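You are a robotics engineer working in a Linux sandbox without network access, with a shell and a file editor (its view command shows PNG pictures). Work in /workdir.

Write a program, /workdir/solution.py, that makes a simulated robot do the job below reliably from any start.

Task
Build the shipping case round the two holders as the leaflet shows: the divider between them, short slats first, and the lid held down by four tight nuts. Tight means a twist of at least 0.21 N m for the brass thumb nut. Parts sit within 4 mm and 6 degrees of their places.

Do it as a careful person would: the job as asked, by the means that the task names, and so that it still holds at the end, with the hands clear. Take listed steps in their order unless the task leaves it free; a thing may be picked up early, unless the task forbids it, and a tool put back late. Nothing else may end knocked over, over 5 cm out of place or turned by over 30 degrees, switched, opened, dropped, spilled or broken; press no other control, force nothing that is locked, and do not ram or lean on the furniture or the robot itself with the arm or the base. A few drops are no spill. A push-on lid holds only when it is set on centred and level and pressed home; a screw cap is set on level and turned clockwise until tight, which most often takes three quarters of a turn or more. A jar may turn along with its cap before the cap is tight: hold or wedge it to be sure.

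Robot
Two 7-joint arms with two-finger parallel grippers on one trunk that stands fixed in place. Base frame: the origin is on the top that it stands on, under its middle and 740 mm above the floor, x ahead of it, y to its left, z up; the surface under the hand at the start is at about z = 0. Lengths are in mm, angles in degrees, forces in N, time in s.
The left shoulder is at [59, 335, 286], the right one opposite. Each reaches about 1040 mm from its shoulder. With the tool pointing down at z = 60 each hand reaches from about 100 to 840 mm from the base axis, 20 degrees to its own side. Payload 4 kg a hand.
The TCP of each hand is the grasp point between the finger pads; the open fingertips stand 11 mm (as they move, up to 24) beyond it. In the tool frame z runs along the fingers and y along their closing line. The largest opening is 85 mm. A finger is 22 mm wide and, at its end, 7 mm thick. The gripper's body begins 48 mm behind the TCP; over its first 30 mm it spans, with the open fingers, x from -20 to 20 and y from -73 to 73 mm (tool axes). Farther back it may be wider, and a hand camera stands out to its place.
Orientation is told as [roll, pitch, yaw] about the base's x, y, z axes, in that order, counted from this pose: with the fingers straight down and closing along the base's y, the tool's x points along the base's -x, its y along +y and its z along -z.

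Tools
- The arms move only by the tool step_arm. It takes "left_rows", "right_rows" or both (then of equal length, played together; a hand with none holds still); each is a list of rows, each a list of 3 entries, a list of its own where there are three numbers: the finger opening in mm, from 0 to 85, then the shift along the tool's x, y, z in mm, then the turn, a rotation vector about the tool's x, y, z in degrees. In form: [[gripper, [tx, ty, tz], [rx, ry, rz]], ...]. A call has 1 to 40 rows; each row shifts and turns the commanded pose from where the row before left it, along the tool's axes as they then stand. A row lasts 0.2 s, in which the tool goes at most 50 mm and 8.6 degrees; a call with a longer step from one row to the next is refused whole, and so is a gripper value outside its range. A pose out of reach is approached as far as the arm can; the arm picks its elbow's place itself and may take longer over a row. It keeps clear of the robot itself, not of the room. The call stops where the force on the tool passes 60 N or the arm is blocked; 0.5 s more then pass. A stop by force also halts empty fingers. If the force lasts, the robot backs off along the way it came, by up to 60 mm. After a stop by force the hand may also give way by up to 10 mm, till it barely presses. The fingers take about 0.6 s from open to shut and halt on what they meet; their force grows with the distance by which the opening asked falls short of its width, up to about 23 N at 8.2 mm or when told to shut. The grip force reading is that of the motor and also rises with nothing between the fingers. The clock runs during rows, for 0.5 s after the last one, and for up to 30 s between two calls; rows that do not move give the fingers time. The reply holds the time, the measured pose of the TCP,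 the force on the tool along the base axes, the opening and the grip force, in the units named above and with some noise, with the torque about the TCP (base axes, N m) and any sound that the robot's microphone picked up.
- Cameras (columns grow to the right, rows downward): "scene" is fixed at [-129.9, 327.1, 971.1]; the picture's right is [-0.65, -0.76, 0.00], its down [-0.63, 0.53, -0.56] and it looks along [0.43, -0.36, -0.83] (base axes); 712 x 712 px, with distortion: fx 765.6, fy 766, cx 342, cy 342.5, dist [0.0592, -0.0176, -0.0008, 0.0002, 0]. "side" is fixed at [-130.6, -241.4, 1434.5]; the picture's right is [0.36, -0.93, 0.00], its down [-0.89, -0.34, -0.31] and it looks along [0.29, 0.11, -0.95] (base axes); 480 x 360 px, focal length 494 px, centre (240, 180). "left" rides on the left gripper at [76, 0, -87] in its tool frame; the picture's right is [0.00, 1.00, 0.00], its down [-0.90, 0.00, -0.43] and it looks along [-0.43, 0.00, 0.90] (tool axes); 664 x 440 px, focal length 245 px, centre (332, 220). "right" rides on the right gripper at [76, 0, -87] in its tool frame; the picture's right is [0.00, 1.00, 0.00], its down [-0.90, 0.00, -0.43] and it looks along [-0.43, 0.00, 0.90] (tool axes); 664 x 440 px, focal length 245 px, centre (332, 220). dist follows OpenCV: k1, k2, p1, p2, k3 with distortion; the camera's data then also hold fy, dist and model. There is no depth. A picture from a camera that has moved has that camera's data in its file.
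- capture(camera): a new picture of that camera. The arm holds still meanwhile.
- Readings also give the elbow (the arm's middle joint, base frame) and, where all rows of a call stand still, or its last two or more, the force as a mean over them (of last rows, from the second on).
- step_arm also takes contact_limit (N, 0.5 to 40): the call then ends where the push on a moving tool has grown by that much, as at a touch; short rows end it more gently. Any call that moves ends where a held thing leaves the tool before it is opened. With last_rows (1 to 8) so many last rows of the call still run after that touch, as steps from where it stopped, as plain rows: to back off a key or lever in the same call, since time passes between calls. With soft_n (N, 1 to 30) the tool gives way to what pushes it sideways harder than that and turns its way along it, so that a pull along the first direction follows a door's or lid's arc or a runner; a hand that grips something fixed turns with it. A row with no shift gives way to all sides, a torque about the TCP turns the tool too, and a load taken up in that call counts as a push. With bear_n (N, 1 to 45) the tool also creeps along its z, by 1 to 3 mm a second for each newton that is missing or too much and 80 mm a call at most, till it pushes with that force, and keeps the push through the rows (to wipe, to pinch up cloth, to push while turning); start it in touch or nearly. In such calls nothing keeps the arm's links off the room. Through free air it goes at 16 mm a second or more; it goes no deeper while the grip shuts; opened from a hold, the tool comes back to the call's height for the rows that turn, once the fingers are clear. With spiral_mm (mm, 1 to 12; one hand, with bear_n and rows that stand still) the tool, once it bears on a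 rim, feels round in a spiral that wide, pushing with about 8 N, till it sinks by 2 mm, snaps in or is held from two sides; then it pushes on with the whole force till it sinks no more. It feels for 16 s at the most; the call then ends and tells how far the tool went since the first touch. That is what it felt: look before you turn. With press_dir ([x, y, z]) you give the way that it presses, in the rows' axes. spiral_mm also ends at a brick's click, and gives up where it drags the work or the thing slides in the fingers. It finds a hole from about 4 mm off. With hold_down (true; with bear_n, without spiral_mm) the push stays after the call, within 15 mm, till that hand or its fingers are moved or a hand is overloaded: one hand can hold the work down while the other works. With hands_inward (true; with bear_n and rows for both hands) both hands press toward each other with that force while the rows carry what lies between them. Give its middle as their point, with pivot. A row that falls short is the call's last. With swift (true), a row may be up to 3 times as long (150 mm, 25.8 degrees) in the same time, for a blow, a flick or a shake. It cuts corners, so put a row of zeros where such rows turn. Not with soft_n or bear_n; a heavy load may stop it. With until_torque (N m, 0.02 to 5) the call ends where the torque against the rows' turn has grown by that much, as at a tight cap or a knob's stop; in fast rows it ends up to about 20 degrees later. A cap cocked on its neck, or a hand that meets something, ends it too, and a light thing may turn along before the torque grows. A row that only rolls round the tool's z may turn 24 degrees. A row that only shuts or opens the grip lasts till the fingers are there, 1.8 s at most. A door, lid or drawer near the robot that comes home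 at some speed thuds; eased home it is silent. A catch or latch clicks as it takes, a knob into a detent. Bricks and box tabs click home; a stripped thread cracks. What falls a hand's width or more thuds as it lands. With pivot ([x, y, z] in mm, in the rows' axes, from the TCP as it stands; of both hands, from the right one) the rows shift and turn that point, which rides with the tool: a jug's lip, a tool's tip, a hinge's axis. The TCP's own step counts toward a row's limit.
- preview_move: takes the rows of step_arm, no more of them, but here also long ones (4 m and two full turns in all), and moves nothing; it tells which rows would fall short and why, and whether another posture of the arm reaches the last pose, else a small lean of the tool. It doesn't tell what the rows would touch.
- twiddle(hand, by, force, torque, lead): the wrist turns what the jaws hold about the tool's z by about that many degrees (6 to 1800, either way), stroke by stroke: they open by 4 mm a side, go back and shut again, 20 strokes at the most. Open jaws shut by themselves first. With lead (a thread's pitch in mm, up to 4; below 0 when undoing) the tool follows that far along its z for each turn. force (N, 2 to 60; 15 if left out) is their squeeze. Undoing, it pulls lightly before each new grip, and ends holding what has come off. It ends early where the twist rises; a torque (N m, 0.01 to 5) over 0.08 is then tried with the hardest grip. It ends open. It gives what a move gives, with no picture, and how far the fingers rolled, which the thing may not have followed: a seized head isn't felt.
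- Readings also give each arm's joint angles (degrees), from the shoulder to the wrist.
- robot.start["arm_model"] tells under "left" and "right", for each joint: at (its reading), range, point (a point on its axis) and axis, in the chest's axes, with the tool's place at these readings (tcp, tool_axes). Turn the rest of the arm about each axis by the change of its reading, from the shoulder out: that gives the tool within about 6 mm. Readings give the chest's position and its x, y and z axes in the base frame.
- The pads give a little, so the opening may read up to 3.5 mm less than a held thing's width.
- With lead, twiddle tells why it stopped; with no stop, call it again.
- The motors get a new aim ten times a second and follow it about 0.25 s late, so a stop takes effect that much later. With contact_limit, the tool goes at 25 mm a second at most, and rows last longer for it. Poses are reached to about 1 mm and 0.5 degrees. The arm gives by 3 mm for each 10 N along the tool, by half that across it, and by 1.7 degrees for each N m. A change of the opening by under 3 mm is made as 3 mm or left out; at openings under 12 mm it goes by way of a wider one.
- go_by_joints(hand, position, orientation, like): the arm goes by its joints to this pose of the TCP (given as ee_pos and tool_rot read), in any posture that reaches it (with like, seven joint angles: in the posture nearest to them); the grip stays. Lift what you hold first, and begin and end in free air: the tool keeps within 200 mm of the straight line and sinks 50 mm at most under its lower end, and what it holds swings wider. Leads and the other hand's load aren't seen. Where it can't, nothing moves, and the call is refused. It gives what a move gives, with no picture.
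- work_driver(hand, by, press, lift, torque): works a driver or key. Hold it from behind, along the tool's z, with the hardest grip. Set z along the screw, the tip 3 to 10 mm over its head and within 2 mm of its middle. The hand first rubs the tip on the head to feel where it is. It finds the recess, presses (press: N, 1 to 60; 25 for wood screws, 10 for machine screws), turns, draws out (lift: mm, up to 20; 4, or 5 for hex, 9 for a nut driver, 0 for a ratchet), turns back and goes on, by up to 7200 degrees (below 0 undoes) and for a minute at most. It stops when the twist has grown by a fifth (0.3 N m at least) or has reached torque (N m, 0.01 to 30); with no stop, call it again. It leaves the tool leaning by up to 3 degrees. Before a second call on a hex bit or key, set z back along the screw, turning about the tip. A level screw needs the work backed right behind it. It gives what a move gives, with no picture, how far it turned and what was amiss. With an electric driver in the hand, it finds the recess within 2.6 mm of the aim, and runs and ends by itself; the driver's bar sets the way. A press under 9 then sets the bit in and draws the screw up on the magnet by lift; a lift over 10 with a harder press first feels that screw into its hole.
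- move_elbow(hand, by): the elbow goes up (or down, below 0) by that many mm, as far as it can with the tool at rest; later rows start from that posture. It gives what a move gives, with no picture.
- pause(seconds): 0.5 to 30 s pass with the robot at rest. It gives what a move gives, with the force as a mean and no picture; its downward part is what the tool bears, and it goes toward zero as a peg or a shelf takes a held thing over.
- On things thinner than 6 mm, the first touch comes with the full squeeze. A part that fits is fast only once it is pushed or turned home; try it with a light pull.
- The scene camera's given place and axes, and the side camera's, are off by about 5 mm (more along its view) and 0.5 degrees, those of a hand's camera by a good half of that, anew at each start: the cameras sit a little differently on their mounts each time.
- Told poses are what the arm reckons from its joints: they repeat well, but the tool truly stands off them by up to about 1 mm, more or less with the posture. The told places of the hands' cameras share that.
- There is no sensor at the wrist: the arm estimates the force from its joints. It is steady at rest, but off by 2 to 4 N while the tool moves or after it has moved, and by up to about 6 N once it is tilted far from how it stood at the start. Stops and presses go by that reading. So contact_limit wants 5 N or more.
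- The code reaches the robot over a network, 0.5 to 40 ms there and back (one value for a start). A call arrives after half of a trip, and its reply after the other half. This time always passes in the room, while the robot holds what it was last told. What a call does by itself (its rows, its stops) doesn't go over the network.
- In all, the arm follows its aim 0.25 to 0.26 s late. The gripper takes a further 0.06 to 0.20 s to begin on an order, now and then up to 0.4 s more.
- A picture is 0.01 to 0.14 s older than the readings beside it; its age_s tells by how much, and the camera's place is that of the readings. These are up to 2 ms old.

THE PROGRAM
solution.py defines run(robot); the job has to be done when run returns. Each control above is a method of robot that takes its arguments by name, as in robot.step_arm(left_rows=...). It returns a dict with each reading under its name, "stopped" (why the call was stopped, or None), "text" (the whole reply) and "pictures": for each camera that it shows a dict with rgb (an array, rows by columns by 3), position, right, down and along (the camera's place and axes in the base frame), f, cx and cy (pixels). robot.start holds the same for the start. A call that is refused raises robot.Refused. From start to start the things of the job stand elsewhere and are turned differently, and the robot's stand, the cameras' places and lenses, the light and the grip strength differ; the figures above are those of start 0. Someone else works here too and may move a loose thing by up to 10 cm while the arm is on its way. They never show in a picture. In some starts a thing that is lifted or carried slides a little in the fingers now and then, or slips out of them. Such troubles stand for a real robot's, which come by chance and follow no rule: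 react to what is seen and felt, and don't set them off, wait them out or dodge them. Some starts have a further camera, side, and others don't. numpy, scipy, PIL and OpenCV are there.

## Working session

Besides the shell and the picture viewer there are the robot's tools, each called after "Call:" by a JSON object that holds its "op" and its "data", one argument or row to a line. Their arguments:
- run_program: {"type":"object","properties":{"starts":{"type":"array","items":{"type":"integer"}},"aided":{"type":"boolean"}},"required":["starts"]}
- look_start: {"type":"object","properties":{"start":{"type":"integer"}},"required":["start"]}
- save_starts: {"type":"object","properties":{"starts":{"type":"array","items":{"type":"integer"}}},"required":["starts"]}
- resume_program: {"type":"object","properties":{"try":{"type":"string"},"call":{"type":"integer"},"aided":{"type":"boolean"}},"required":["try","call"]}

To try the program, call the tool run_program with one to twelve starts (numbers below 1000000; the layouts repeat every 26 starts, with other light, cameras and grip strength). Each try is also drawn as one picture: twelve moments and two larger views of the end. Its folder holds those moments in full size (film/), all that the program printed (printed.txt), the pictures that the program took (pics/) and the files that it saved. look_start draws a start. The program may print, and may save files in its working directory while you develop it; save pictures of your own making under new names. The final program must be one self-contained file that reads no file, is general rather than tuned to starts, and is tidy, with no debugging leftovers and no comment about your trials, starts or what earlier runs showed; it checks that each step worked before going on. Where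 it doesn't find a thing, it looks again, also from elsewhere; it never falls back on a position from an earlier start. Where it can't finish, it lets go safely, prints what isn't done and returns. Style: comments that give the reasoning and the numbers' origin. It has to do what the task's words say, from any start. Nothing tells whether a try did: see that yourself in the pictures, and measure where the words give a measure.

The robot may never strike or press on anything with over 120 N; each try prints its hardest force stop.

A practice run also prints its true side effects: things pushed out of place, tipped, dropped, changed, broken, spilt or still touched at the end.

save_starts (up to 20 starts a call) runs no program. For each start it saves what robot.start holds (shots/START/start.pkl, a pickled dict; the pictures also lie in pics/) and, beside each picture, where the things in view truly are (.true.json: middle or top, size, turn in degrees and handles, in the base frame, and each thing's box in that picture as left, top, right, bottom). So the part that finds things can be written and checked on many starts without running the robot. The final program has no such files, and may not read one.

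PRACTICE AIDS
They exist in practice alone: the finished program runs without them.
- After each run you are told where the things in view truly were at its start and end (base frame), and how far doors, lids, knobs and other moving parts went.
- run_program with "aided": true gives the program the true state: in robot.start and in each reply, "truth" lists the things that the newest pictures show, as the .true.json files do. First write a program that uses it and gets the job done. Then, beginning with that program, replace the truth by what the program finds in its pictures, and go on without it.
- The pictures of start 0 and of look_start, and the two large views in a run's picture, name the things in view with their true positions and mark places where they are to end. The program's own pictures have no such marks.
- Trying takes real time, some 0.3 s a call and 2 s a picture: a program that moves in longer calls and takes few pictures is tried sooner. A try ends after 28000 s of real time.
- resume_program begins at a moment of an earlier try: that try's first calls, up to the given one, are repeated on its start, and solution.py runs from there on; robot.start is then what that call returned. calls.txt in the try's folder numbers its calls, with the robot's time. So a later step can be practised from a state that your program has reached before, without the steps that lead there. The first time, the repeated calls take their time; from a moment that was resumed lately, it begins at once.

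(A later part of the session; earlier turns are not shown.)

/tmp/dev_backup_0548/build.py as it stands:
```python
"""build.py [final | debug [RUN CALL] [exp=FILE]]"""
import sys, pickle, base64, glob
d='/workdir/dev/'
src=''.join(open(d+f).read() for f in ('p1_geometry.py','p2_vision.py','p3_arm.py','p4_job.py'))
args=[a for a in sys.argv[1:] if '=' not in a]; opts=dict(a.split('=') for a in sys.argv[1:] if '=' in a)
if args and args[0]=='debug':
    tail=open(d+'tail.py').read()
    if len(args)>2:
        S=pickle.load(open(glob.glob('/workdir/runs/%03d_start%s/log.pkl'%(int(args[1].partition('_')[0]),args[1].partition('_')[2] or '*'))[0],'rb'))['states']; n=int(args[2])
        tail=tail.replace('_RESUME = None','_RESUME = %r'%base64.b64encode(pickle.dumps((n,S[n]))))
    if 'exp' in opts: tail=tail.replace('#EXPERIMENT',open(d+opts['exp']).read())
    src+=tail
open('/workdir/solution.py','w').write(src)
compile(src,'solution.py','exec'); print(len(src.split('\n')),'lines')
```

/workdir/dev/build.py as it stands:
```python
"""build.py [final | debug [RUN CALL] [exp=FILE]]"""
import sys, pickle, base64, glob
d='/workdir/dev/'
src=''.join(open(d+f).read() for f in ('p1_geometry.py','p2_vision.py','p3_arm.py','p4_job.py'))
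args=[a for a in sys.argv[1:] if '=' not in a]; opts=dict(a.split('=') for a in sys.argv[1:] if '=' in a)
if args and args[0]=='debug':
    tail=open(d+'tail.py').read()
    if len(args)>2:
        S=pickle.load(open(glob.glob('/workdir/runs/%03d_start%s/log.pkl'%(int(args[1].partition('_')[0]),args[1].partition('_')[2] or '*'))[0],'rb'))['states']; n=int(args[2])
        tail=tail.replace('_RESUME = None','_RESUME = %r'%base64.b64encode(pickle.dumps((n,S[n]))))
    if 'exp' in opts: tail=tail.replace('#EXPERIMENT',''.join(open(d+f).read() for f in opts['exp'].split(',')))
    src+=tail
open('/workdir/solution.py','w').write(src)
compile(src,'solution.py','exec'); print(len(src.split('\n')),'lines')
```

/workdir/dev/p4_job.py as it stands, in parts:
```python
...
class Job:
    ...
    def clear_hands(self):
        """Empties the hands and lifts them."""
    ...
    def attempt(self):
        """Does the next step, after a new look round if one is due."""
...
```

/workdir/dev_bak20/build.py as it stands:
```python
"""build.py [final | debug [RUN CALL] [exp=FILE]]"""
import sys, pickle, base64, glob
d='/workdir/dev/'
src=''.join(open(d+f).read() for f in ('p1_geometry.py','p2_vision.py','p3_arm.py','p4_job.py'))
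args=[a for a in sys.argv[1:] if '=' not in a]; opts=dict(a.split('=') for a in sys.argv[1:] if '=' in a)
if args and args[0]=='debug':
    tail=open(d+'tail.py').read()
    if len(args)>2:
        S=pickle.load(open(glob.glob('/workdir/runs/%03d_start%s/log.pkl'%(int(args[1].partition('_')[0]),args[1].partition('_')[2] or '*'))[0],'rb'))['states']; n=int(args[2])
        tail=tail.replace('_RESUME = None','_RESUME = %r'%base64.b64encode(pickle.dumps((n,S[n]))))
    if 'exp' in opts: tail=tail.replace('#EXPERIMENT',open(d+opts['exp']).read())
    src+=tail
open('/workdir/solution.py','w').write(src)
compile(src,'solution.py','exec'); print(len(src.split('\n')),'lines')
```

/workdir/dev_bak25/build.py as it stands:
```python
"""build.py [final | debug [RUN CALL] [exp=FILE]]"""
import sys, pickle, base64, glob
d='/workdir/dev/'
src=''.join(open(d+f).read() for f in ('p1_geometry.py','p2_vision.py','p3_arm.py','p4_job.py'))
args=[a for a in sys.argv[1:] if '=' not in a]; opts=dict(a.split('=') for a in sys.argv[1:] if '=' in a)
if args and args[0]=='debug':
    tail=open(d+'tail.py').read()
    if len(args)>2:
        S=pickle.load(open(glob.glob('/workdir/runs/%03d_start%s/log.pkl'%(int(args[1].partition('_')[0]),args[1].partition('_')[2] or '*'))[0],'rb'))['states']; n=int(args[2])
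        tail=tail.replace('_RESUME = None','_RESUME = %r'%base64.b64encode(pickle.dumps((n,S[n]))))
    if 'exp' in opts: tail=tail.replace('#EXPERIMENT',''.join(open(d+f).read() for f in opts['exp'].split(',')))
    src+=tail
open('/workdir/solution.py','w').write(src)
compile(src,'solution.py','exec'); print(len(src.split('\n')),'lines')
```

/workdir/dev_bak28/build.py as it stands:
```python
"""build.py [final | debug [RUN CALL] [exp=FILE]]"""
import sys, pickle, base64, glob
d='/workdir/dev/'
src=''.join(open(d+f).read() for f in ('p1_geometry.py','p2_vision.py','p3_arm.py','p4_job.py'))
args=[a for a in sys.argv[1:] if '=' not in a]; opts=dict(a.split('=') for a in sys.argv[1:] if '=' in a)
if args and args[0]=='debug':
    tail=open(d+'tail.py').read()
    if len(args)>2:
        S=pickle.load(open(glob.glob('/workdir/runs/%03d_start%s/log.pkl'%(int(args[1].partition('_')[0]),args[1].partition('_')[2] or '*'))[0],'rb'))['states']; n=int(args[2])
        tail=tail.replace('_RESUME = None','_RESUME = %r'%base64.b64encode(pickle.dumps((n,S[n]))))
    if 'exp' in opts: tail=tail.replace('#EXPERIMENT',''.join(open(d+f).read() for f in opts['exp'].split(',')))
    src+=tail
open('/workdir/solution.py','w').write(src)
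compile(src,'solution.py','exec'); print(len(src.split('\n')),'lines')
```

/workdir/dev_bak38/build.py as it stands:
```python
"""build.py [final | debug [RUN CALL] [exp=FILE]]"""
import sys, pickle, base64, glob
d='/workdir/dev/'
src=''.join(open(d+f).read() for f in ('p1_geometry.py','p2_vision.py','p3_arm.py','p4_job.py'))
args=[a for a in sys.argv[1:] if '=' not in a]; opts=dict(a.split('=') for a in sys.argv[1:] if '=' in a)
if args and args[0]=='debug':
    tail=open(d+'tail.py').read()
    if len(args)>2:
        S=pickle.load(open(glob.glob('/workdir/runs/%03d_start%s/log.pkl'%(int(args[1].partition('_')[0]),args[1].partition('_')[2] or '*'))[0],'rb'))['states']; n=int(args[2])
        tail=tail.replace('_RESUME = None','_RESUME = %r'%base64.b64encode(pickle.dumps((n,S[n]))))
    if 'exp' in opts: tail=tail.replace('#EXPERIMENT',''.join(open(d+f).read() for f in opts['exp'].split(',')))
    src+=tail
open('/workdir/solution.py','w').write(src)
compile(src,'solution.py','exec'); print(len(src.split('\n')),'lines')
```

```bash
cd /workdir && grep -n " case " runs/029_start31/log.txt | sed 's/moved.*\] / /' | cut -c1-130 | awk 'NR%4==0'; sed -n 533,578p runs/029_start31/log.txt | cut -c1-230; ls runs/029_start31
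```

```text
52:   fit13 case  [37, 39] (404.5 -9.9 -0.5 | -0.0 0.1 0.1)  s0.78
85:   fit34 case  [60] (404.8 -10.5 -1.5 | -0.1 -0.0 -0.1)  s0.76
96:   fit46 case  [64] (404.5 -10.2 -1.3 | -0.1 0.1 -0.1)  s0.83
134:   fit83 case  [83, 85, 87] (404.9 -10.3 -1.2 | 0.0 0.1 -0.0)  s0.79
166:   fit104 case  [107] (404.1 -10.6 -1.1 | -0.2 -0.0 0.0)  s0.80
229:   fit138 case  [149] (403.2 -8.9 -0.5 | 0.1 0.4 0.0)  s0.71
264:   fit163 case  [169, 171] (404.6 -9.1 0.0 | 0.0 0.0 0.1)  s0.71
297:   fit184 case  [192] (404.8 -10.6 -0.7 | -0.1 -0.0 -0.1)  s0.81
348:   fit206 case  [229] (404.7 -9.9 -1.2 | 0.0 0.2 -0.1)  s0.62
408:   fit240 case  [269] (404.1 -9.2 -0.4 | -0.1 0.1 0.1)  s0.64
446:   fit265 case  [291, 293] (404.8 -10.3 -0.9 | -0.0 0.1 -0.1)  s0.77
480:   fit286 case  [314] (404.4 -10.2 -0.7 | -0.0 0.2 -0.1)  s0.67
539:   fit320 case  [355] (404.2 -8.5 -0.6 | 0.1 0.0 0.1)  s0.70
563:   fit340 case  [366, 368, 370] (404.7 -8.6 -0.7 | 0.1 0.0 0.1)  s0.62
618:   case (404.7 -10.1 -1.0 | 0.1 0.1 -0.1) s0.74
683:   fit383 case  [477] (404.8 -10.1 -0.7 | -0.1 0.0 -0.0)  s0.81
748:   fit407 case  [535] (404.5 -10.0 -0.5 | -0.0 0.0 -0.1)  s0.81
786:   fit432 case  [556, 558, 560] (404.6 -9.5 -0.2 | 0.1 0.0 -0.1)  s0.73
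860:   case (404.7 -10.5 -0.6 | 0.1 -0.0 -0.2) s0.91
906:   case (404.7 -9.8 -0.8 | 0.2 0.1 -0.2) s0.80
== call 350 real 769s: insert, 6 steps left, next long slat
   fit315 long slat hand [351] (-5.1 -0.3 28.9 | -180.0 -20.0 -0.1) moved [0.3, 0.3, -0.1, -0.0, -0.0, 0.1] s0.95
   fit316 long slat hand [351] (-5.3 -0.4 30.6 | -180.0 -18.6 -0.1) moved [0.6, 0.4, -1.7, -0.0, -1.4, 0.1] s1.00
#352 t493.2 r7.4 step_arm left {'left_rows': 19} [392.3, 95.8, 316.3] [-0.2, 20.3, 89.8] F [1.5, -0.4, -1.8] M [0.05, 0.12, -0.08] w 18.0 g25 q [-25, 14, -57, 99, -6, 63, 63]  
#354 t494.8 r2.5 step_arm left {'left_rows': 5} [242.9, 45.5, 316.4] [0.3, 19.7, 90.0] F [1.1, 0.5, -2.2] M [0.09, 0.16, -0.38] w 18.0 g25 q [-26, -10, -58, 112, -28, 65, 68]  
   fit319 case  [353, 355] (404.3 -8.6 -0.7 | 0.1 0.0 0.1) moved [-0.4, 0.6, -0.7, 0.1, 0.0, 0.1] s0.64
   fit320 case  [355] (404.2 -8.5 -0.6 | 0.1 0.0 0.1) moved [-0.2, 0.1, 0.1, -0.0, -0.0, 0.0] s0.70
#356 t496.4 r2.6 step_arm left {'left_rows': 4} [342.3, -3.6, 245.2] [-0.2, 19.9, 90.2] F [-0.7, -0.6, -0.6] M [0.0, -0.11, -0.17] w 18.0 g25 q [-2, 21, -54, 107, 5, 46, 39]  
   fit321 long slat hand [357] (-5.0 -0.3 29.0 | 180.0 -19.9 0.1) moved [0.1, 0.0, 0.0, -0.0, -0.0, -0.2] s1.00
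   fit322 long slat hand [357] (-5.3 -0.2 29.9 | 180.0 -18.9 -0.0) moved [0.1, -0.1, -1.0, 0.0, -1.1, -0.1] s0.95
   fit325 case  [353, 355, 357] (404.4 -8.6 -0.6 | 0.0 -0.0 0.1) moved [0.1, 0.1, -0.6, 0.0, -0.0, -0.0] s0.64
#358 t497.6 r1.1 step_arm left {'left_rows': 3, 'contact_limit': 8} [342.1, -3.6, 236.6] [-0.1, 19.9, 89.7] F [1.0, -1.2, -0.1] M [0.22, 0.1, -0.04] w 18.0 g24 q [-2, 22, -54, 108, 6, 44, 39]  
#359 t498.3 r0.7 step_arm left {'left_rows': 1, 'contact_limit': 8} [342.1, -4.1, 232.9] [-0.1, 19.9, 90.2] F [1.2, -0.7, -0.9] M [0.0, 0.15, 0.03] w 18.0 g25 q [-2, 22, -53, 108, 6, 43, 38]  
   misfit 0.45 [204.6 204.6]
#360 t499.7 r4.8 step_arm left {'left_rows': 9, 'contact_limit': 8} [341.6, -2.9, 226.0] [-0.1, 19.9, 90.2] F [1.3, -0.4, 0.1] M [0.01, -0.01, 0.08] w 18.0 g24 q [-1, 22, -53, 109, 6, 42, 38] stopped in row 4 (left hand): the forc
   fit326 long slat hand [361] (-5.0 -0.3 29.1 | 180.0 -20.0 0.0) moved [0.0, 0.0, -0.1, -0.0, 0.0, 0.0] s0.98
   fit327 long slat hand [361] (-5.0 -0.3 29.6 | 180.0 -19.6 0.0) moved [0.2, -0.0, -0.7, -0.0, -0.3, 0.0] s0.95
   misfit 0.93 [197.6 197.6]
#362 t500.9 r3.3 step_arm left {'left_rows': 3, 'contact_limit': 16} [342.1, -4.0, 231.8] [-0.1, 19.9, 90.2] F [1.3, 0.1, -2.2] M [-0.13, 0.03, 0.04] w 18.0 g25 q [-1, 22, -53, 108, 6, 43, 38]  
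#363 t501.6 r1.2 step_arm left {'left_rows': 1} [342.7, -3.5, 247.0] [-0.1, 19.9, 90.3] F [0.4, 0.3, -2.9] M [-0.14, -0.18, -0.09] w 18.0 g24 q [-2, 20, -54, 106, 5, 46, 39]  
== call 363 real 796s: insert, 6 steps left, next long slat
   fit330 long slat hand [364] (-5.0 -0.3 29.1 | 180.0 -19.9 -0.0) moved [0.0, -0.0, -0.1, 0.0, -0.0, 0.1] s0.98
   fit331 long slat hand [364] (-5.2 -0.3 29.6 | 180.0 -19.3 -0.0) moved [-0.0, -0.0, -0.6, -0.0, -0.6, 0.0] s0.98
#365 t503.1 r2.3 step_arm left {'left_rows': 4} [391.1, 96.2, 315.2] [-0.1, 19.9, 90.3] F [1.0, -0.6, -2.1] M [-0.01, 0.15, -0.2] w 18.0 g25 q [-27, 15, -60, 99, -4, 63, 60]  
#367 t504.7 r1.6 step_arm left {'left_rows': 5} [242.1, 46.9, 315.2] [-0.1, 19.8, 89.9] F [1.8, -0.3, -2.6] M [-0.05, 0.23, -0.17] w 18.0 g25 q [-29, -12, -59, 113, -30, 66, 70]  
   fit334 case  [366, 368] (404.8 -8.5 -0.7 | 0.1 0.0 0.1) moved [0.4, 0.2, -0.7, 0.1, 0.0, 0.0] s0.63
   fit335 case  [368] (404.7 -8.4 -0.7 | 0.1 -0.0 0.1) moved [-0.0, 0.1, 0.0, -0.0, -0.0, -0.0] s0.65
#369 t506.6 r1.9 step_arm left {'left_rows': 4} [342.0, -4.3, 245.5] [0.1, 19.9, 90.2] F [0.8, -0.1, -2.1] M [-0.1, 0.25, -0.16] w 18.0 g25 q [-5, 22, -59, 106, 8, 46, 36]  
   fit336 long slat hand [370] (-4.9 -0.3 29.1 | 180.0 -19.9 -0.0) moved [0.0, 0.0, -0.0, -0.0, -0.0, -0.0] s1.00
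   fit337 long slat hand [370] (-5.2 -0.3 29.9 | 180.0 -19.2 -0.0) moved [0.0, 0.0, -0.8, -0.0, -0.7, -0.0] s0.98
   fit340 case  [366, 368, 370] (404.7 -8.6 -0.7 | 0.1 0.0 0.1) moved [-0.1, 0.1, -0.7, 0.1, 0.0, -0.0] s0.62
#371 t507.8 r1.7 step_arm left {'left_rows': 3, 'contact_limit': 8} [342.9, -3.4, 236.5] [0.2, 19.9, 90.2] F [1.2, -0.7, -0.5] M [0.01, 0.22, -0.1] w 18.0 g25 q [-4, 23, -58, 107, 9, 45, 36]  
#372 t508.5 r0.8 step_arm left {'left_rows': 1, 'contact_limit': 8} [341.8, -3.8, 232.8] [0.2, 19.9, 90.2] F [0.9, -0.1, -1.4] M [0.02, 0.18, -0.02] w 18.0 g26 q [-4, 23, -58, 108, 9, 44, 35]  
   misfit 0.83 [204.5 204.3]
#373 t509.3 r0.7 step_arm left {'left_rows': 1, 'contact_limit': 8} [342.8, -3.1, 230.2] [-0.2, 19.6, 89.5] F [1.1, -0.8, -1.0] M [0.05, 0.18, -0.05] w 18.0 g25 q [-4, 24, -57, 108, 10, 44, 35]  
   misfit 1.51 [201.3 202.2]
#374 t510.0 r1.1 step_arm left {'left_rows': 1, 'contact_limit': 8} [342.5, -4.3, 229.9] [-0.2, 19.6, 90.0] F [1.5, -0.6, -1.4] M [0.02, 0.35, 0.01] w 18.0 g24 q [-3, 24, -57, 108, 10, 44, 35]  
   misfit 0.53 [201.  201.9]
#375 t512.1 r5.9 step_arm left {'left_rows': 8, 'contact_limit': 8} [341.8, -4.0, 196.6] [-0.2, 20.4, 90.1] F [1.0, -2.4, -1.6] M [-0.04, 0.26, -0.03] w 18.0 g24 q [-1, 26, -54, 112, 12, 37, 34]  
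   fit341 long slat hand [376] (-4.8 -0.3 29.4 | 180.0 -19.9 -0.0) moved [0.2, -0.0, -0.2, 0.0, 0.0, 0.0] s0.95
   fit342 long slat hand [376] (-5.0 -0.3 30.1 | 180.0 -19.4 -0.0) moved [0.3, -0.0, -0.9, 0.0, -0.5, 0.0] s0.98
   misfit 1.15 [169.  167.1]
#377 t513.1 r4.2 step_arm left {'left_rows': 1} [342.6, -3.3, 196.7] [-0.1, 20.4, 90.1] F [0.5, -0.2, -1.9] M [-0.06, 0.14, -0.03] w 26.0 g0 q [-1, 26, -54, 112, 12, 37, 34]  
#378 t513.8 r1.1 step_arm left {'left_rows': 1} [342.1, -3.7, 244.3] [-0.3, 20.4, 90.1] F [-0.1, -1.5, -2.3] M [0.28, 0.0, -0.01] w 26.0 g0 q [-6, 22, -59, 107, 8, 45, 36]  
   fit345 long slat  [379] (342.6 -8.9 146.0 | 0.0 -0.1 90.2) moved [-0.0, 0.2, -0.3, 0.0, -0.1, 0.1] s0.95
== call 379 real 820s: put_in, 5 steps left, next lid
calls.txt
film.png
log.pkl
log.txt
printed.txt
solution.py
```

```bash
cd /workdir && cat > solution.py <<'E'
def run(robot):
    robot.pause(seconds=0.5)
E
```

```text
(no output)
```

Call:
{"op": "resume_program", "data": {
  "try": "029_start31",
  "call": 602
}}

```text
refused: try: one of 039_start3, 039_start1, 039_start2, 040_start8, 040_start11, 040_start10, 040_start12, 040_start14, 040_start13, 040_start15, 040_start9, 041_start126
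```

```bash
cd /workdir && python3 dev/build.py
```

```text
1871 lines
```

```bash
cd /workdir && cp runs/029_start31/solution.py solution.py
```

```text
(no output)
```

Call:
{"op": "run_program", "data": {
  "starts": [31]
}}

```text
start 31: the program ran to its end; ended at 1573 s after 960 calls; force stops 2, the hardest at 79 N; side effects: cr lid was dropped, not set down; cr nut3 was dropped, not set down; cr long1 was dropped, not set down; cr long0 was dropped, not set down; cr nut2 was dropped, not set down; picture: runs/042_start31/film.png
truly, at the start (base frame, mm): case floor middle [405.0, -10.0, 99.0], turned -90.0 degrees; short slat middle [222.0, -173.0, 14.0], turned 12.0 degrees; short slat middle [251.0, -258.0, 14.0], turned 1.0 degrees; long slat middle [307.0, 177.0, 14.0], turned -1.0 degrees; long slat middle [290.0, 224.0, 14.0], turned -6.0 degrees; short slat middle [245.0, -302.0, 14.0], turned -1.0 degrees; short slat middle [225.0, -344.0, 14.0], turned 5.0 degrees; long slat middle [259.0, 277.0, 14.0], turned -1.0 degrees; long slat middle [313.0, 323.0, 14.0], turned 1.0 degrees; short slat middle [268.0, -400.0, 14.0], turned -3.0 degrees; short slat middle [205.0, -471.0, 14.0], turned 1.0 degrees; long slat middle [247.0, 364.0, 14.0], turned -3.0 degrees; long slat middle [289.0, 439.0, 14.0], turned -2.0 degrees; waxed holder middle [412.0, -218.0, 79.0], turned -17.0 degrees; waxed holder middle [506.0, -378.0, 79.0], turned -90.0 degrees; card divider middle [479.0, 255.0, 76.0], turned -111.0 degrees
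truly, at the end (base frame, mm): case floor middle [405.0, -9.0, 99.0], turned -90.0 degrees; short slat middle [404.0, -112.0, 26.0], turned 0.0 degrees; short slat middle [405.0, 92.0, 26.0], turned 180.0 degrees; long slat middle [467.0, -10.0, 53.0], turned 90.0 degrees; long slat middle [342.0, -10.0, 53.0], turned 90.0 degrees; short slat middle [403.0, -113.0, 80.0], turned 0.0 degrees; short slat middle [405.0, 94.0, 134.0], turned -180.0 degrees; long slat middle [467.0, -9.0, 161.0], turned 90.0 degrees; long slat middle [342.0, -8.0, 107.0], turned 90.0 degrees; short slat middle [406.0, 94.0, 80.0], turned 180.0 degrees; short slat middle [405.0, -112.0, 134.0], turned 0.0 degrees; long slat middle [467.0, -9.0, 107.0], turned 90.0 degrees; long slat middle [342.0, -8.0, 161.0], turned 90.0 degrees; waxed holder middle [406.0, -57.0, 91.0], turned 90.0 degrees; waxed holder middle [405.0, 37.0, 91.0], turned -90.0 degrees; card divider middle [404.0, -10.0, 82.0], turned 180.0 degrees
Looking again: the short slat slipped out of the fingers.
Looking again: the long slat slipped out of the fingers.
Looking again: the lid slipped out of the fingers.
Looking again: the nut slipped out of the fingers.
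Looking again: the nut slipped out of the fingers.
Looking again: the nut slipped out of the fingers.
Looking again: the nut slipped out of the fingers.
Looking again: the right hand didn't get where it was sent: stopped in row 13 (right hand): the force on the tool passed its limit at 68 N (the readings are from after the stop); the commanded pose is now the measured one.
Looking again: the nut slipped out of the fingers.
Looking again: the nut slipped out of the fingers.
Looking again: the nut slipped out of the fingers.
Looking again: the nut slipped out of the fingers.
Looking again: the right hand didn't get where it was sent: stopped in row 13 (right hand): the force on the tool passed its limit at 79 N (the readings are from after the stop); the commanded pose is now the measured one.
Looking again: no nut can be had.
Not done: nut.
end: real 1203 s, robot 1573 s, 960 calls, 1 steps left
```

```bash
cd /workdir && python3 dev/build.py
```

```text
1871 lines
```

```bash
cd /workdir && grep -n "put_in\|TROUBLE\|~~\|heard\|  plan" runs/042_start31/log.txt | sed 's/F \[.*q \[[^]]*\]//' | cut -c1-250 | head -120
```

```text
33:== call 26 real 44s: put_in, 20 steps left, next divider
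34:   plan 0.0s cost 1.1 left divider  (477.8 255.9 5.7 | 0.1 -0.2 68.8) tool (478.0 255.4 143.7 | 0.1 -0.2 68.8) w6 o26 
70:== call 48 real 68s: put_in, 19 steps left, next holder
71:   plan 0.1s cost 1.2 right holder  (505.3 -378.7 -0.4 | 0.0 0.0 179.7) tool (505.5 -343.0 139.6 | 4.0 15.0 -179.3) w8 o28 
107:== call 71 real 95s: put_in, 18 steps left, next holder
108:   plan 0.0s cost 1.0 right holder  (411.2 -218.1 -0.3 | 0.0 -0.1 73.2) tool (377.2 -207.9 139.7 | 3.8 0.1 -106.8) w8 o28 
148:== call 95 real 123s: put_in, 17 steps left, next short slat
149:   plan 0.2s cost 1.1 right short slat  (222.2 -172.8 0.0 | -0.1 -0.1 11.7) tool (226.7 -171.8 29.7 | -0.2 19.9 11.6) w18 o38 
160:!! TROUBLE the short slat slipped out of the fingers
181:== call 130 real 164s: put_in, 17 steps left, next short slat
182:   plan 0.2s cost 1.3 right short slat  (250.7 -258.0 0.3 | -0.0 -0.0 1.4) tool (255.4 -257.9 30.0 | -0.0 20.0 1.4) w18 o31 
214:#151 t243.1 r0.7 step_arm right {'right_rows': 1} [400.0, 93.6, 196.5] [-0.2, 20.0, -179.9]   ['heard: thud']
217:== call 153 real 191s: put_in, 16 steps left, next short slat
218:   plan 0.2s cost 0.9 right short slat  (213.9 -177.5 0.3 | -0.3 -0.1 31.8) tool (217.8 -174.9 30.0 | -0.3 19.9 31.7) w18 o38 
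249:#173 t268.9 r0.7 step_arm right {'right_rows': 1} [409.1, -112.8, 198.9] [0.3, 20.0, 0.3]   ['heard: thud']
252:== call 175 real 211s: put_in, 15 steps left, next long slat
253:   plan 0.3s cost 1.1 left long slat  (305.6 177.8 -0.3 | -0.1 -0.1 179.4) tool (310.3 177.7 29.4 | 0.1 20.1 -0.5) w18 o31 
282:#195 t294.8 r0.9 step_arm left {'left_rows': 1} [466.5, -5.3, 197.6] [0.6, 19.8, 89.7]   ['heard: thud']
285:== call 197 real 231s: put_in, 14 steps left, next long slat
286:   plan 0.2s cost 0.9 left long slat  (288.9 225.3 -0.2 | -0.2 -0.1 174.2) tool (293.6 224.7 29.5 | 0.2 20.1 -5.7) w18 o38 
316:#217 t319.4 r1.1 step_arm left {'left_rows': 1} [342.2, -3.2, 199.1] [0.3, 19.9, 89.6]   ['heard: thud']
319:== call 219 real 252s: put_in, 13 steps left, next short slat
320:   plan 0.2s cost 1.4 right short slat  (266.9 -399.6 -0.0 | -0.2 0.1 176.9) tool (271.5 -400.0 29.7 | 0.2 19.9 -3.1) w18 o38 
352:== call 240 real 275s: put_in, 12 steps left, next short slat
353:   plan 0.1s cost 1.5 right short slat  (244.4 -302.1 0.4 | -0.1 0.1 178.9) tool (249.0 -302.2 30.1 | 0.1 19.9 -1.0) w18 o26 
380:#258 t372.5 r1.1 step_arm right {'right_rows': 1} [409.6, -112.5, 197.7] [0.2, 20.3, -0.3]   ['heard: thud']
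383:== call 260 real 293s: put_in, 11 steps left, next long slat
384:   plan 0.2s cost 1.1 left long slat  (258.3 277.8 0.3 | -0.2 0.0 178.7) tool (262.9 277.6 30.0 | 0.2 20.0 -1.2) w18 o31 
396:!! TROUBLE the long slat slipped out of the fingers
417:== call 296 real 335s: put_in, 11 steps left, next long slat
418:   plan 0.2s cost 1.5 left long slat  (245.7 365.4 0.4 | -0.1 0.0 177.0) tool (250.4 365.1 30.1 | 0.1 20.0 -3.0) w18 o31 
451:== call 318 real 365s: put_in, 10 steps left, next long slat
452:   plan 0.2s cost 1.1 left long slat  (312.3 323.7 0.0 | 0.2 0.0 0.7) tool (316.9 323.6 29.7 | 0.2 20.0 0.7) w18 o38 
483:== call 339 real 386s: put_in, 9 steps left, next short slat
484:   plan 0.1s cost 1.6 right short slat  (224.5 -344.4 0.2 | 0.2 -0.1 4.9) tool (230.7 -344.0 29.9 | 0.3 26.9 5.0) w18 o38 
515:== call 360 real 410s: put_in, 8 steps left, next short slat
516:   plan 0.1s cost 2.6 right short slat  (204.8 -471.2 0.1 | 0.0 -0.1 1.1) tool (209.4 -471.1 29.8 | 0.0 19.9 1.1) w18 o38 
550:== call 382 real 431s: put_in, 7 steps left, next long slat
551:   plan 0.1s cost 0.9 left long slat  (258.6 283.1 0.1 | -0.3 -0.0 172.0) tool (263.2 282.3 29.8 | 0.4 20.0 -7.9) w18 o38 
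583:== call 405 real 454s: put_in, 6 steps left, next long slat
584:   plan 0.1s cost 1.7 left long slat  (287.7 440.0 0.2 | -0.3 0.0 178.1) tool (292.3 439.7 29.9 | 0.3 20.0 -1.8) w18 o38 
615:== call 427 real 482s: put_in, 5 steps left, next lid
616:   plan 0.2s cost 1.0 right lid  (212.8 18.4 -0.5 | 0.0 -0.1 81.9) tool (212.4 15.9 36.4 | -0.0 10.1 -98.1) w18 o38 
626:#436 t618.7 r1.5 step_arm right {'right_rows': 7} [212.5, 14.3, 253.2] [-0.1, 10.1, -98.3]  stopped in row 7 (right hand): the held thing left the tool; the commanded pose is now the measured one ['heard: thud']
627:!! TROUBLE the lid slipped out of the fingers
645:== call 461 real 522s: put_in, 5 steps left, next lid
646:   plan 0.2s cost 1.6 left lid  (214.2 16.4 -0.2 | -0.1 0.1 81.3) tool (214.5 18.8 36.7 | -0.1 10.1 81.3) w18 o38 
698:== call 510 real 583s: put_in, 4 steps left, next nut
699:   plan 1.2s cost 0.6 right nut  (402.1 -374.4 0.3 | -0.0 0.0 0.0) tool (402.1 -374.4 26.9 | 0.0 -0.0 140.0) w26 o46 
700:~~ will drop nut after rows 30
714:~~ dropping near (407.4 -229.6 244.9 | -0.0 0.0 139.6)
715:#521 t759.6 r0.9 step_arm right {'right_rows': 4} [423.5, -200.1, 246.3] [0.0, -0.1, 139.6]   ['heard: thud']
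717:!! TROUBLE the nut slipped out of the fingers
734:== call 547 real 629s: put_in, 4 steps left, next nut
735:   plan 1.4s cost 0.6 right nut  (360.9 -483.4 0.0 | -0.1 0.0 -0.0) tool (360.9 -483.4 26.5 | 0.1 0.0 140.0) w26 o46 
745:!! TROUBLE the nut slipped out of the fingers
773:== call 594 real 690s: put_in, 4 steps left, next nut
774:   plan 2.4s cost 2.7 left nut  (564.6 253.9 0.5 | 0.0 -0.0 0.0) tool (564.6 253.9 27.0 | 0.0 -0.0 20.0) w26 o46 
806:== call 616 real 722s: put_in, 3 steps left, next nut
807:   plan 1.2s cost 2.6 left nut  (590.0 310.4 0.0 | 0.0 -0.0 0.0) tool (590.0 310.4 26.6 | 0.0 -0.0 40.0) w26 o46 
808:~~ will drop nut after rows 32
817:~~ dropping near (404.6 218.6 77.2 | -0.4 0.1 40.0)
820:!! TROUBLE the nut slipped out of the fingers
838:== call 651 real 761s: put_in, 3 steps left, next nut
839:   plan 1.3s cost 2.6 left nut  (403.4 218.9 -0.4 | -0.0 -0.0 0.0) tool (403.3 218.9 26.1 | -0.0 -0.0 40.0) w26 o46 
870:== call 673 real 800s: put_in, 2 steps left, next nut
871:   plan 0.7s cost 3.6 right nut2  (444.3 -218.7 -0.7 | -0.0 0.0 0.0) tool (441.6 -233.8 22.9 | -0.0 60.0 -100.0) w26 o46 
883:#684 t1044.2 r3.9 step_arm right {'right_rows': 40} [588.9, -423.7, 312.1] [0.0, 43.7, -139.3]  stopped in row 17 (right hand): the held thing left the tool; the commanded pose is now the measured one ['heard: thud']
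884:!! TROUBLE the nut slipped out of the fingers
901:== call 709 real 847s: put_in, 2 steps left, next nut
902:   plan 1.0s cost 3.3 right nut  (321.0 -429.6 -0.2 | -0.0 -0.0 -0.0) tool (321.0 -429.6 26.3 | -0.0 0.0 140.0) w26 o46 
903:~~ will drop nut after rows 84
937:== call 732 real 892s: put_in, 1 steps left, next nut
938:   plan 0.3s cost 3.6 right nut2  (324.5 -335.6 -0.4 | -0.0 -0.1 -0.0) tool (321.8 -350.7 23.1 | 0.2 60.0 -99.9) w26 o46 
940:!! TROUBLE the right hand didn't get where it was sent: stopped in row 13 (right hand): the force on the tool passed its limit at 68 N (the readings are from after the stop); the commanded pose is now the measured one
950:== call 745 real 909s: put_in, 1 steps left, next nut
951:   plan 0.4s cost 4.3 right nut2  (324.8 -335.6 -0.1 | 0.0 -0.1 0.0) tool (327.4 -350.7 23.5 | 0.1 60.0 -79.9) w26 o46 
964:!! TROUBLE the nut slipped out of the fingers
993:== call 796 real 989s: put_in, 1 steps left, next nut
994:   plan 1.0s cost 2.6 right nut  (417.8 -515.2 -0.1 | 0.0 -0.0 -0.0) tool (417.8 -515.2 26.4 | -0.0 0.0 180.0) w26 o46 
995:~~ will drop nut after rows 40
1010:~~ dropping near (449.8 -225.4 243.1 | 0.1 0.3 -179.7)
1011:#808 t1282.0 r1.3 step_arm right {'right_rows': 6} [476.6, -218.0, 243.0] [0.1, 0.1, -179.7]   ['heard: thud']
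1013:!! TROUBLE the nut slipped out of the fingers
1039:== call 845 real 1049s: put_in, 1 steps left, next nut
1040:   plan 0.3s cost 3.6 right nut2  (402.1 -216.2 -0.5 | -0.0 -0.0 0.0) tool (399.4 -231.2 23.1 | 0.1 60.0 -99.9) w26 o46 
1058:   plan 0.0s cost 5.2 right nut1  (430.0 -500.0 0.0 | 0.0 0.0 45.0) tool (439.6 -490.4 28.3 | 0.0 -30.0 -135.0) w26 o46 
1068:#870 t1403.8 r2.4 step_arm right {'right_rows': 14} [441.3, -489.6, 235.7] [-0.2, -30.1, -134.7]  stopped in row 14 (right hand): the held thing left the tool; the commanded pose is now the measured one ['heard: thud']
1069:!! TROUBLE the nut slipped out of the fingers
1097:== call 909 real 1139s: put_in, 1 steps left, next nut
1098:   plan 0.3s cost 3.8 right nut2  (455.8 -475.1 -1.2 | 0.0 0.0 0.0) tool (448.2 -461.8 22.4 | 0.0 60.0 120.0) w26 o46 
1110:#920 t1499.0 r3.4 step_arm right {'right_rows': 40} [535.7, -478.1, 313.0] [-0.2, 40.4, 103.5]  stopped in row 16 (right hand): the held thing left the tool; the commanded pose is now the measured one ['heard: thud']
1111:!! TROUBLE the nut slipped out of the fingers
1115:!! TROUBLE the right hand didn't get where it was sent: stopped in row 13 (right hand): the force on the tool passed its limit at 79 N (the readings are from after the stop); the commanded pose is now the measured one
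1141:== call 959 real 1202s: put_in, 1 steps left, next nut
1142:!! TROUBLE no nut can be had
```

View /workdir/runs/042_start31/film.png

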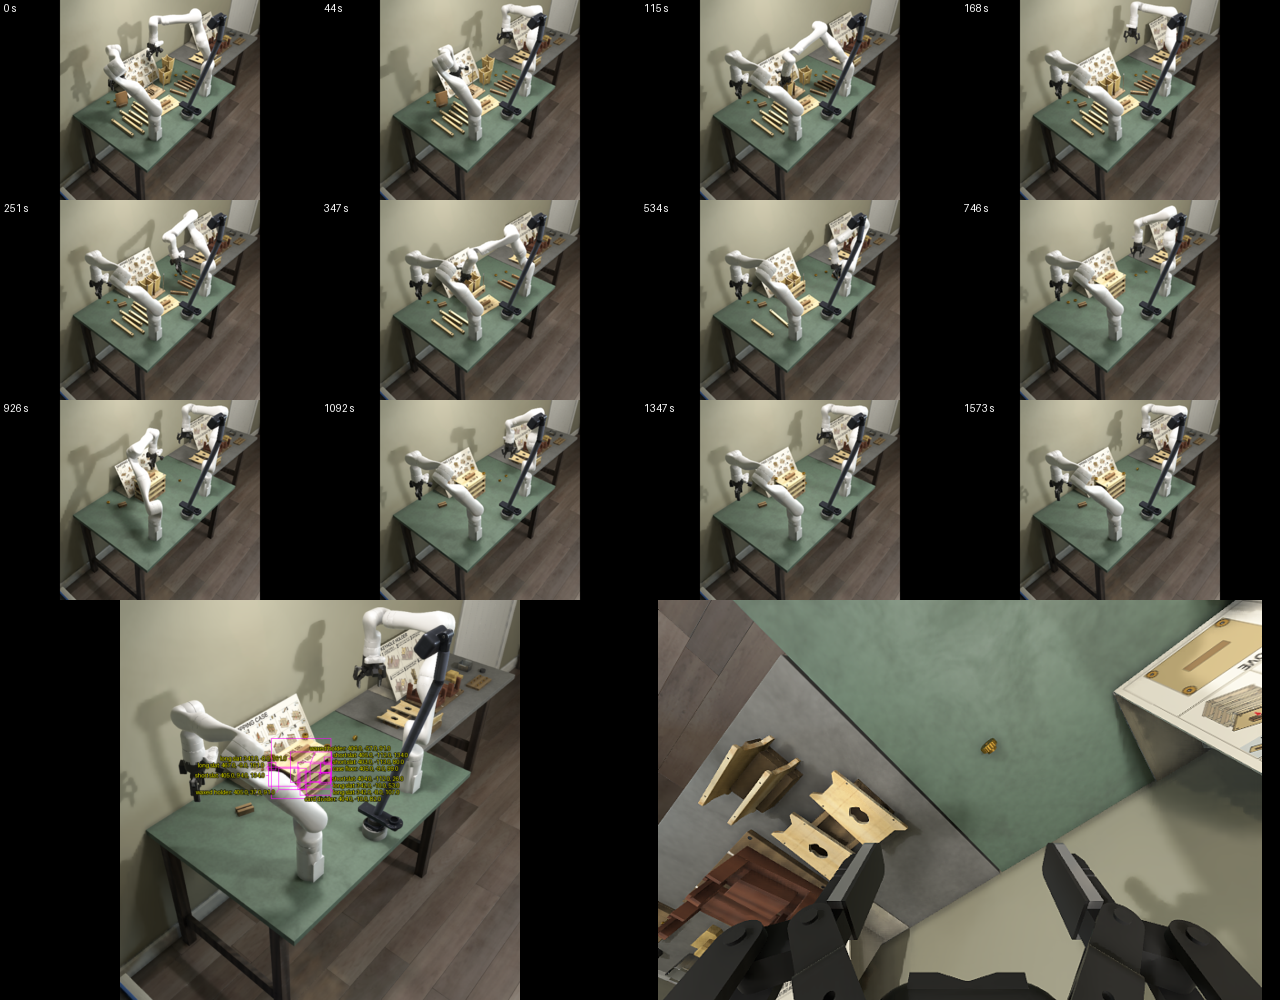

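```bash
cd /workdir && for d in runs/0{2[4-9],3[0-8],42}_*; do s=${d##*start}; echo "${d#runs/} L$((s%26)) thuds=$(grep -c thud $d/log.txt) slips=$(grep -c slipped $d/printed.txt) delib=$(grep -c '~~ dropping' $d/log.txt) | $(grep 'Not done\|is built' $d/printed.txt | cut -c1-30) | $(grep '^end' $d/printed.txt | cut -d, -f2,4)"; done
```

```text
024_start0 L0 thuds=4 slips=4 delib=4 |  |  robot 592 s, 17 steps left
024_start1 L1 thuds=7 slips=3 delib=3 |  |  robot 573 s, 17 steps left
024_start4 L4 thuds=8 slips=4 delib=4 |  |  robot 673 s, 17 steps left
024_start5 L5 thuds=1 slips=1 delib=1 |  |  robot 489 s, 22 steps left
025_start10 L10 thuds=7 slips=0 delib=0 | The case is built and its four |  robot 657 s, 0 steps left
025_start17 L17 thuds=6 slips=1 delib=0 | The case is built and its four |  robot 818 s, 0 steps left
025_start18 L18 thuds=7 slips=0 delib=0 | The case is built and its four |  robot 662 s, 0 steps left
025_start19 L19 thuds=6 slips=0 delib=0 | The case is built and its four |  robot 776 s, 0 steps left
025_start2 L2 thuds=7 slips=4 delib=0 | The case is built and its four |  robot 1003 s, 0 steps left
025_start20 L20 thuds=7 slips=1 delib=0 | The case is built and its four |  robot 794 s, 0 steps left
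025_start21 L21 thuds=6 slips=0 delib=0 | The case is built and its four |  robot 667 s, 0 steps left
025_start22 L22 thuds=5 slips=3 delib=0 | Not done: nut. |  robot 1240 s, 1 steps left
025_start23 L23 thuds=6 slips=0 delib=0 | The case is built and its four |  robot 746 s, 0 steps left
025_start24 L24 thuds=6 slips=0 delib=0 | The case is built and its four |  robot 698 s, 0 steps left
025_start28 L2 thuds=6 slips=0 delib=0 | The case is built and its four |  robot 724 s, 0 steps left
025_start7 L7 thuds=6 slips=2 delib=0 | Not done: nut, nut, nut. |  robot 1125 s, 3 steps left
026_start7 L7 thuds=0 slips=0 delib=0 |  |  robot 825 s, 3 steps left
027_start7 L7 thuds=0 slips=0 delib=0 |  |  robot 1007 s, 3 steps left
028_start22 L22 thuds=7 slips=2 delib=0 | The case is built and its four |  robot 1564 s, 0 steps left
028_start25 L25 thuds=8 slips=2 delib=0 | Not done: nut, tightening of a |  robot 1435 s, 4 steps left
028_start7 L7 thuds=7 slips=0 delib=0 | The case is built and its four |  robot 1326 s, 0 steps left
028_start9 L9 thuds=6 slips=0 delib=0 | The case is built and its four |  robot 1359 s, 0 steps left
029_start27 L1 thuds=0 slips=0 delib=0 | Not done: divider, holder, hol |  robot 455 s, 20 steps left
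029_start31 L5 thuds=6 slips=3 delib=3 | Not done: nut. |  robot 1093 s, 1 steps left
029_start37 L11 thuds=7 slips=3 delib=3 | Not done: nut. |  robot 1362 s, 1 steps left
029_start39 L13 thuds=7 slips=3 delib=2 | The case is built and its four |  robot 1091 s, 0 steps left
029_start41 L15 thuds=8 slips=7 delib=3 | Not done: nut. |  robot 1544 s, 1 steps left
029_start42 L16 thuds=5 slips=3 delib=3 | Not done: nut. |  robot 1017 s, 1 steps left
029_start43 L17 thuds=6 slips=3 delib=3 | Not done: nut. |  robot 1425 s, 1 steps left
029_start44 L18 thuds=8 slips=5 delib=2 | The case is built and its four |  robot 1115 s, 0 steps left
030_start31 L5 thuds= slips=0 delib= |  | 
031_start31 L5 thuds= slips=0 delib= |  | 
032_start31 L5 thuds=3 slips=0 delib=0 |  |  robot 107 s, 24 steps left
032_start37 L11 thuds=2 slips=1 delib=0 |  |  robot 105 s, 24 steps left
032_start39 L13 thuds=2 slips=0 delib=0 |  |  robot 104 s, 24 steps left
032_start42 L16 thuds=2 slips=0 delib=0 |  |  robot 100 s, 24 steps left
033_start31 L5 thuds=0 slips=1 delib=0 | Not done: divider, holder, hol |  robot 387 s, 7 steps left
033_start57 L5 thuds=4 slips=0 delib=0 | The case is built and its four |  robot 415 s, 0 steps left
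034_start39 L13 thuds=0 slips=0 delib=0 |  |  robot 3 s, 24 steps left
035_start39 L13 thuds=0 slips=0 delib=0 |  |  robot 25 s, 24 steps left
036_start100 L22 thuds=7 slips=3 delib=0 | The case is built and its four |  robot 1377 s, 0 steps left
036_start101 L23 thuds=6 slips=0 delib=0 | The case is built and its four |  robot 971 s, 0 steps left
036_start102 L24 thuds=6 slips=0 delib=0 | The case is built and its four |  robot 949 s, 0 steps left
036_start103 L25 thuds=7 slips=0 delib=0 | The case is built and its four |  robot 1048 s, 0 steps left
036_start104 L0 thuds=6 slips=1 delib=0 | The case is built and its four |  robot 1293 s, 0 steps left
036_start105 L1 thuds=8 slips=4 delib=0 | The case is built and its four |  robot 1428 s, 0 steps left
036_start106 L2 thuds=6 slips=0 delib=0 | The case is built and its four |  robot 888 s, 0 steps left
036_start107 L3 thuds=6 slips=0 delib=0 | The case is built and its four |  robot 918 s, 0 steps left
036_start108 L4 thuds=7 slips=0 delib=0 | The case is built and its four |  robot 870 s, 0 steps left
036_start109 L5 thuds=6 slips=1 delib=0 | The case is built and its four |  robot 1030 s, 0 steps left
036_start110 L6 thuds=5 slips=0 delib=0 | The case is built and its four |  robot 884 s, 0 steps left
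036_start111 L7 thuds=5 slips=0 delib=0 | The case is built and its four |  robot 872 s, 0 steps left
037_start112 L8 thuds=5 slips=0 delib=0 | The case is built and its four |  robot 1539 s, 0 steps left
037_start113 L9 thuds=6 slips=0 delib=0 | The case is built and its four |  robot 1685 s, 0 steps left
037_start114 L10 thuds=7 slips=0 delib=0 | The case is built and its four |  robot 2750 s, 0 steps left
037_start115 L11 thuds=6 slips=3 delib=0 | The case is built and its four |  robot 2021 s, 0 steps left
037_start116 L12 thuds=6 slips=0 delib=0 | The case is built and its four |  robot 1670 s, 0 steps left
037_start117 L13 thuds=3 slips=0 delib=0 | The case is built and its four |  robot 1604 s, 0 steps left
037_start118 L14 thuds=8 slips=0 delib=0 | The case is built and its four |  robot 1659 s, 0 steps left
037_start119 L15 thuds=9 slips=2 delib=0 | The case is built and its four |  robot 1828 s, 0 steps left
037_start120 L16 thuds=5 slips=0 delib=0 | The case is built and its four |  robot 1525 s, 0 steps left
037_start121 L17 thuds=6 slips=4 delib=0 | The case is built and its four |  robot 1903 s, 0 steps left
037_start122 L18 thuds=6 slips=2 delib=0 | The case is built and its four |  robot 2013 s, 0 steps left
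037_start123 L19 thuds=8 slips=0 delib=0 | The case is built and its four |  robot 1678 s, 0 steps left
038_start124 L20 thuds=6 slips=0 delib=0 | The case is built and its four |  robot 1514 s, 0 steps left
038_start125 L21 thuds=6 slips=0 delib=0 | The case is built and its four |  robot 1580 s, 0 steps left
038_start126 L22 thuds=6 slips=2 delib=0 | Not done: long slat, long slat |  robot 1305 s, 11 steps left
038_start127 L23 thuds=4 slips=0 delib=0 | The case is built and its four |  robot 1500 s, 0 steps left
038_start128 L24 thuds=6 slips=0 delib=0 | The case is built and its four |  robot 1563 s, 0 steps left
038_start129 L25 thuds=6 slips=0 delib=0 | The case is built and its four |  robot 1451 s, 0 steps left
038_start130 L0 thuds=0 slips=1 delib=0 | Not done: divider, holder, hol |  robot 542 s, 24 steps left
038_start131 L1 thuds=5 slips=2 delib=0 | The case is built and its four |  robot 1759 s, 0 steps left
038_start132 L2 thuds=7 slips=2 delib=0 | The case is built and its four |  robot 1803 s, 0 steps left
038_start133 L3 thuds=5 slips=0 delib=0 | The case is built and its four |  robot 1670 s, 0 steps left
038_start134 L4 thuds=6 slips=1 delib=0 | The case is built and its four |  robot 1558 s, 0 steps left
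038_start135 L5 thuds=6 slips=1 delib=0 | The case is built and its four |  robot 1636 s, 0 steps left
042_start31 L5 thuds=11 slips=11 delib=3 | Not done: nut. |  robot 1573 s, 1 steps leftgrep: runs/030_start31/log.txt: No such file or directory
grep: runs/030_start31/log.txt: No such file or directory
grep: runs/031_start31/log.txt: No such file or directory
grep: runs/031_start31/log.txt: No such file or directory
```

```bash
cd /workdir && for r in 030_start31 031_start31; do echo "== $r"; cat runs/$r/solution.py | tail -5; tail -2 runs/$r/calls.txt; cat runs/$r/printed.txt; done; for r in 032_start31 033_start31; do echo "== $r"; sed -n '/^def experiment(job): job.run/,/^def run/p' runs/$r/solution.py | cut -c1-200; cat runs/$r/printed.txt | cut -c1-200; done; grep -n thud runs/032_start31/log.txt | cut -c1-150; grep -n "thud" runs/029_start31/log.txt | cut -c1-150
```

```text
== 030_start31
def run(robot):
    print(robot.pause(seconds=0.5)["text"][:200])
178 256.0 s capture
179 257.1 s pause
time: 257.1
left_ee_pos: [341.6, -3.3, 243.2]
left_tool_rot: [-0.2, 20.1, 90.1]
left_ft_force: [1.2, -0.8, -0.1]
left_mean force: [1.13, -0.77, -0.13]
left_moment: [0.13, 0.13, -0.09]
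left_grip_width:
== 031_start31
def run(robot):
    print(robot.pause(seconds=0.5)["text"][:200])
436 607.1 s step_arm
437 608.1 s pause
time: 608.1
left_ee_pos: [421.2, 501.0, 277.3]
left_tool_rot: [-0.2, 0.0, 40.2]
left_ft_force: [1.2, -0.8, -0.3]
left_mean force: [1.23, -0.73, -0.32]
left_moment: [0.13, 0.17, -0.09]
left_grip_width:
== 032_start31
def experiment(job): job.run()
# practice only: lets short slats go from rising heights over their own places
def experiment(job):
    job.survey(job.arms[0]); arm = job.arms[0]
    step = [s for s in job.steps if s.shape is SHORT][0]
    for h in (30, 60, 90, 120, 160, 200):
        try:
            plan = job.plan(step); job.pick(plan); job.tried = []
            arm.move(shifted(plan.part.pose @ inverse(arm.load.pose), h * Z))
            arm.load = None; arm.set_grip(30); r = arm.robot.pause(seconds=0.5)
            print(h, np.round(plan.part.pose[:2, 3])); arm.move(arm.aloft(arm.tool))
        except Trouble as t: print(h, t); job.clear_hands()

def run(robot):
30 [ 222. -173.]
60 [ 251. -258.]
90 [ 267. -400.]
120 [ 245. -302.]
160 [ 225. -344.]
200 the fingers met something on the way to the short slat
end: real 117 s, robot 107 s, 80 calls, 24 steps left
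== 033_start31
def experiment(job): job.run()
def experiment(job):
    job.steps = job.steps[:7]
    job.run()

def run(robot):
Looking again: the divider slipped out of the fingers.
Looking again: no divider can be had.
Looking again: no divider can be had.
Looking again: no divider can be had.
Looking again: no divider can be had.
Looking again: no divider can be had.
Looking again: no divider can be had.
Not done: divider, holder, holder, short slat, short slat, long slat, long slat.
end: real 485 s, robot 387 s, 181 calls, 7 steps left
56:#47 t70.7 r0.9 step_arm right {'right_rows': 1} [271.7, -400.1, 119.7] [0.3, 19.7, -3.4] F [-1.9, -2.9, 0.3] M [0.39, -0.29, -0.03] w 30.0 g0 q [-5
70:#59 t84.2 r1.1 step_arm right {'right_rows': 1} [249.6, -301.6, 150.5] [0.3, 19.7, -1.1] F [0.2, -1.9, -0.5] M [0.33, -0.06, -0.01] w 30.0 g0 q [-4
85:#72 t97.7 r0.8 step_arm right {'right_rows': 1} [231.6, -343.5, 188.8] [0.1, 26.6, 5.1] F [1.8, -0.1, -1.5] M [-0.03, 0.18, 0.29] w 30.0 g0 q [-53,
174:#112 t180.0 r1.4 step_arm right {'right_rows': 1} [400.1, 92.6, 196.8] [0.2, 20.2, 180.0] F [0.2, -1.2, 1.9] M [0.02, 0.01, 0.1] w 26.0 g0 q [55, 
209:#134 t206.4 r1.5 step_arm right {'right_rows': 1} [410.3, -112.8, 198.2] [-0.3, 20.5, -0.1] F [0.3, -1.8, 1.5] M [0.26, -0.2, 0.06] w 26.0 g0 q [-
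358:#235 t340.9 r1.8 step_arm right {'right_rows': 1} [411.2, -112.8, 198.6] [0.1, 20.2, -0.2] F [-0.5, -2.0, -1.3] M [0.21, -0.03, -0.04] w 26.0 g0 q
647:#438 t611.9 r2.1 step_arm right {'right_rows': 4} [423.8, -200.0, 245.1] [-0.3, 0.2, 140.1] F [0.1, -3.0, -0.6] M [0.42, -0.12, -0.11] w 33.2 g0 q
711:#495 t707.0 r11.2 step_arm right {'right_rows': 36} [361.7, -238.5, 196.2] [-0.4, 0.2, 179.7] F [-0.7, -1.6, 0.8] M [0.21, -0.2, -0.19] w 33.2 g0 
810:#576 t840.2 r4.0 step_arm left {'left_rows': 7} [404.9, 218.6, 244.9] [-0.1, 0.1, 80.0] F [1.3, 0.6, -1.0] M [-0.1, 0.21, -0.13] w 32.8 g0 q [-33,
```

```bash
cd /workdir && cat > dev/e12.py <<'E'
def experiment(job):
    while len(job.steps) > 17 and job.setbacks < 4: job.attempt()
    job.clear_hands()
E
python3 dev/build.py debug exp=e12.py
```

```text
2032 lines
```

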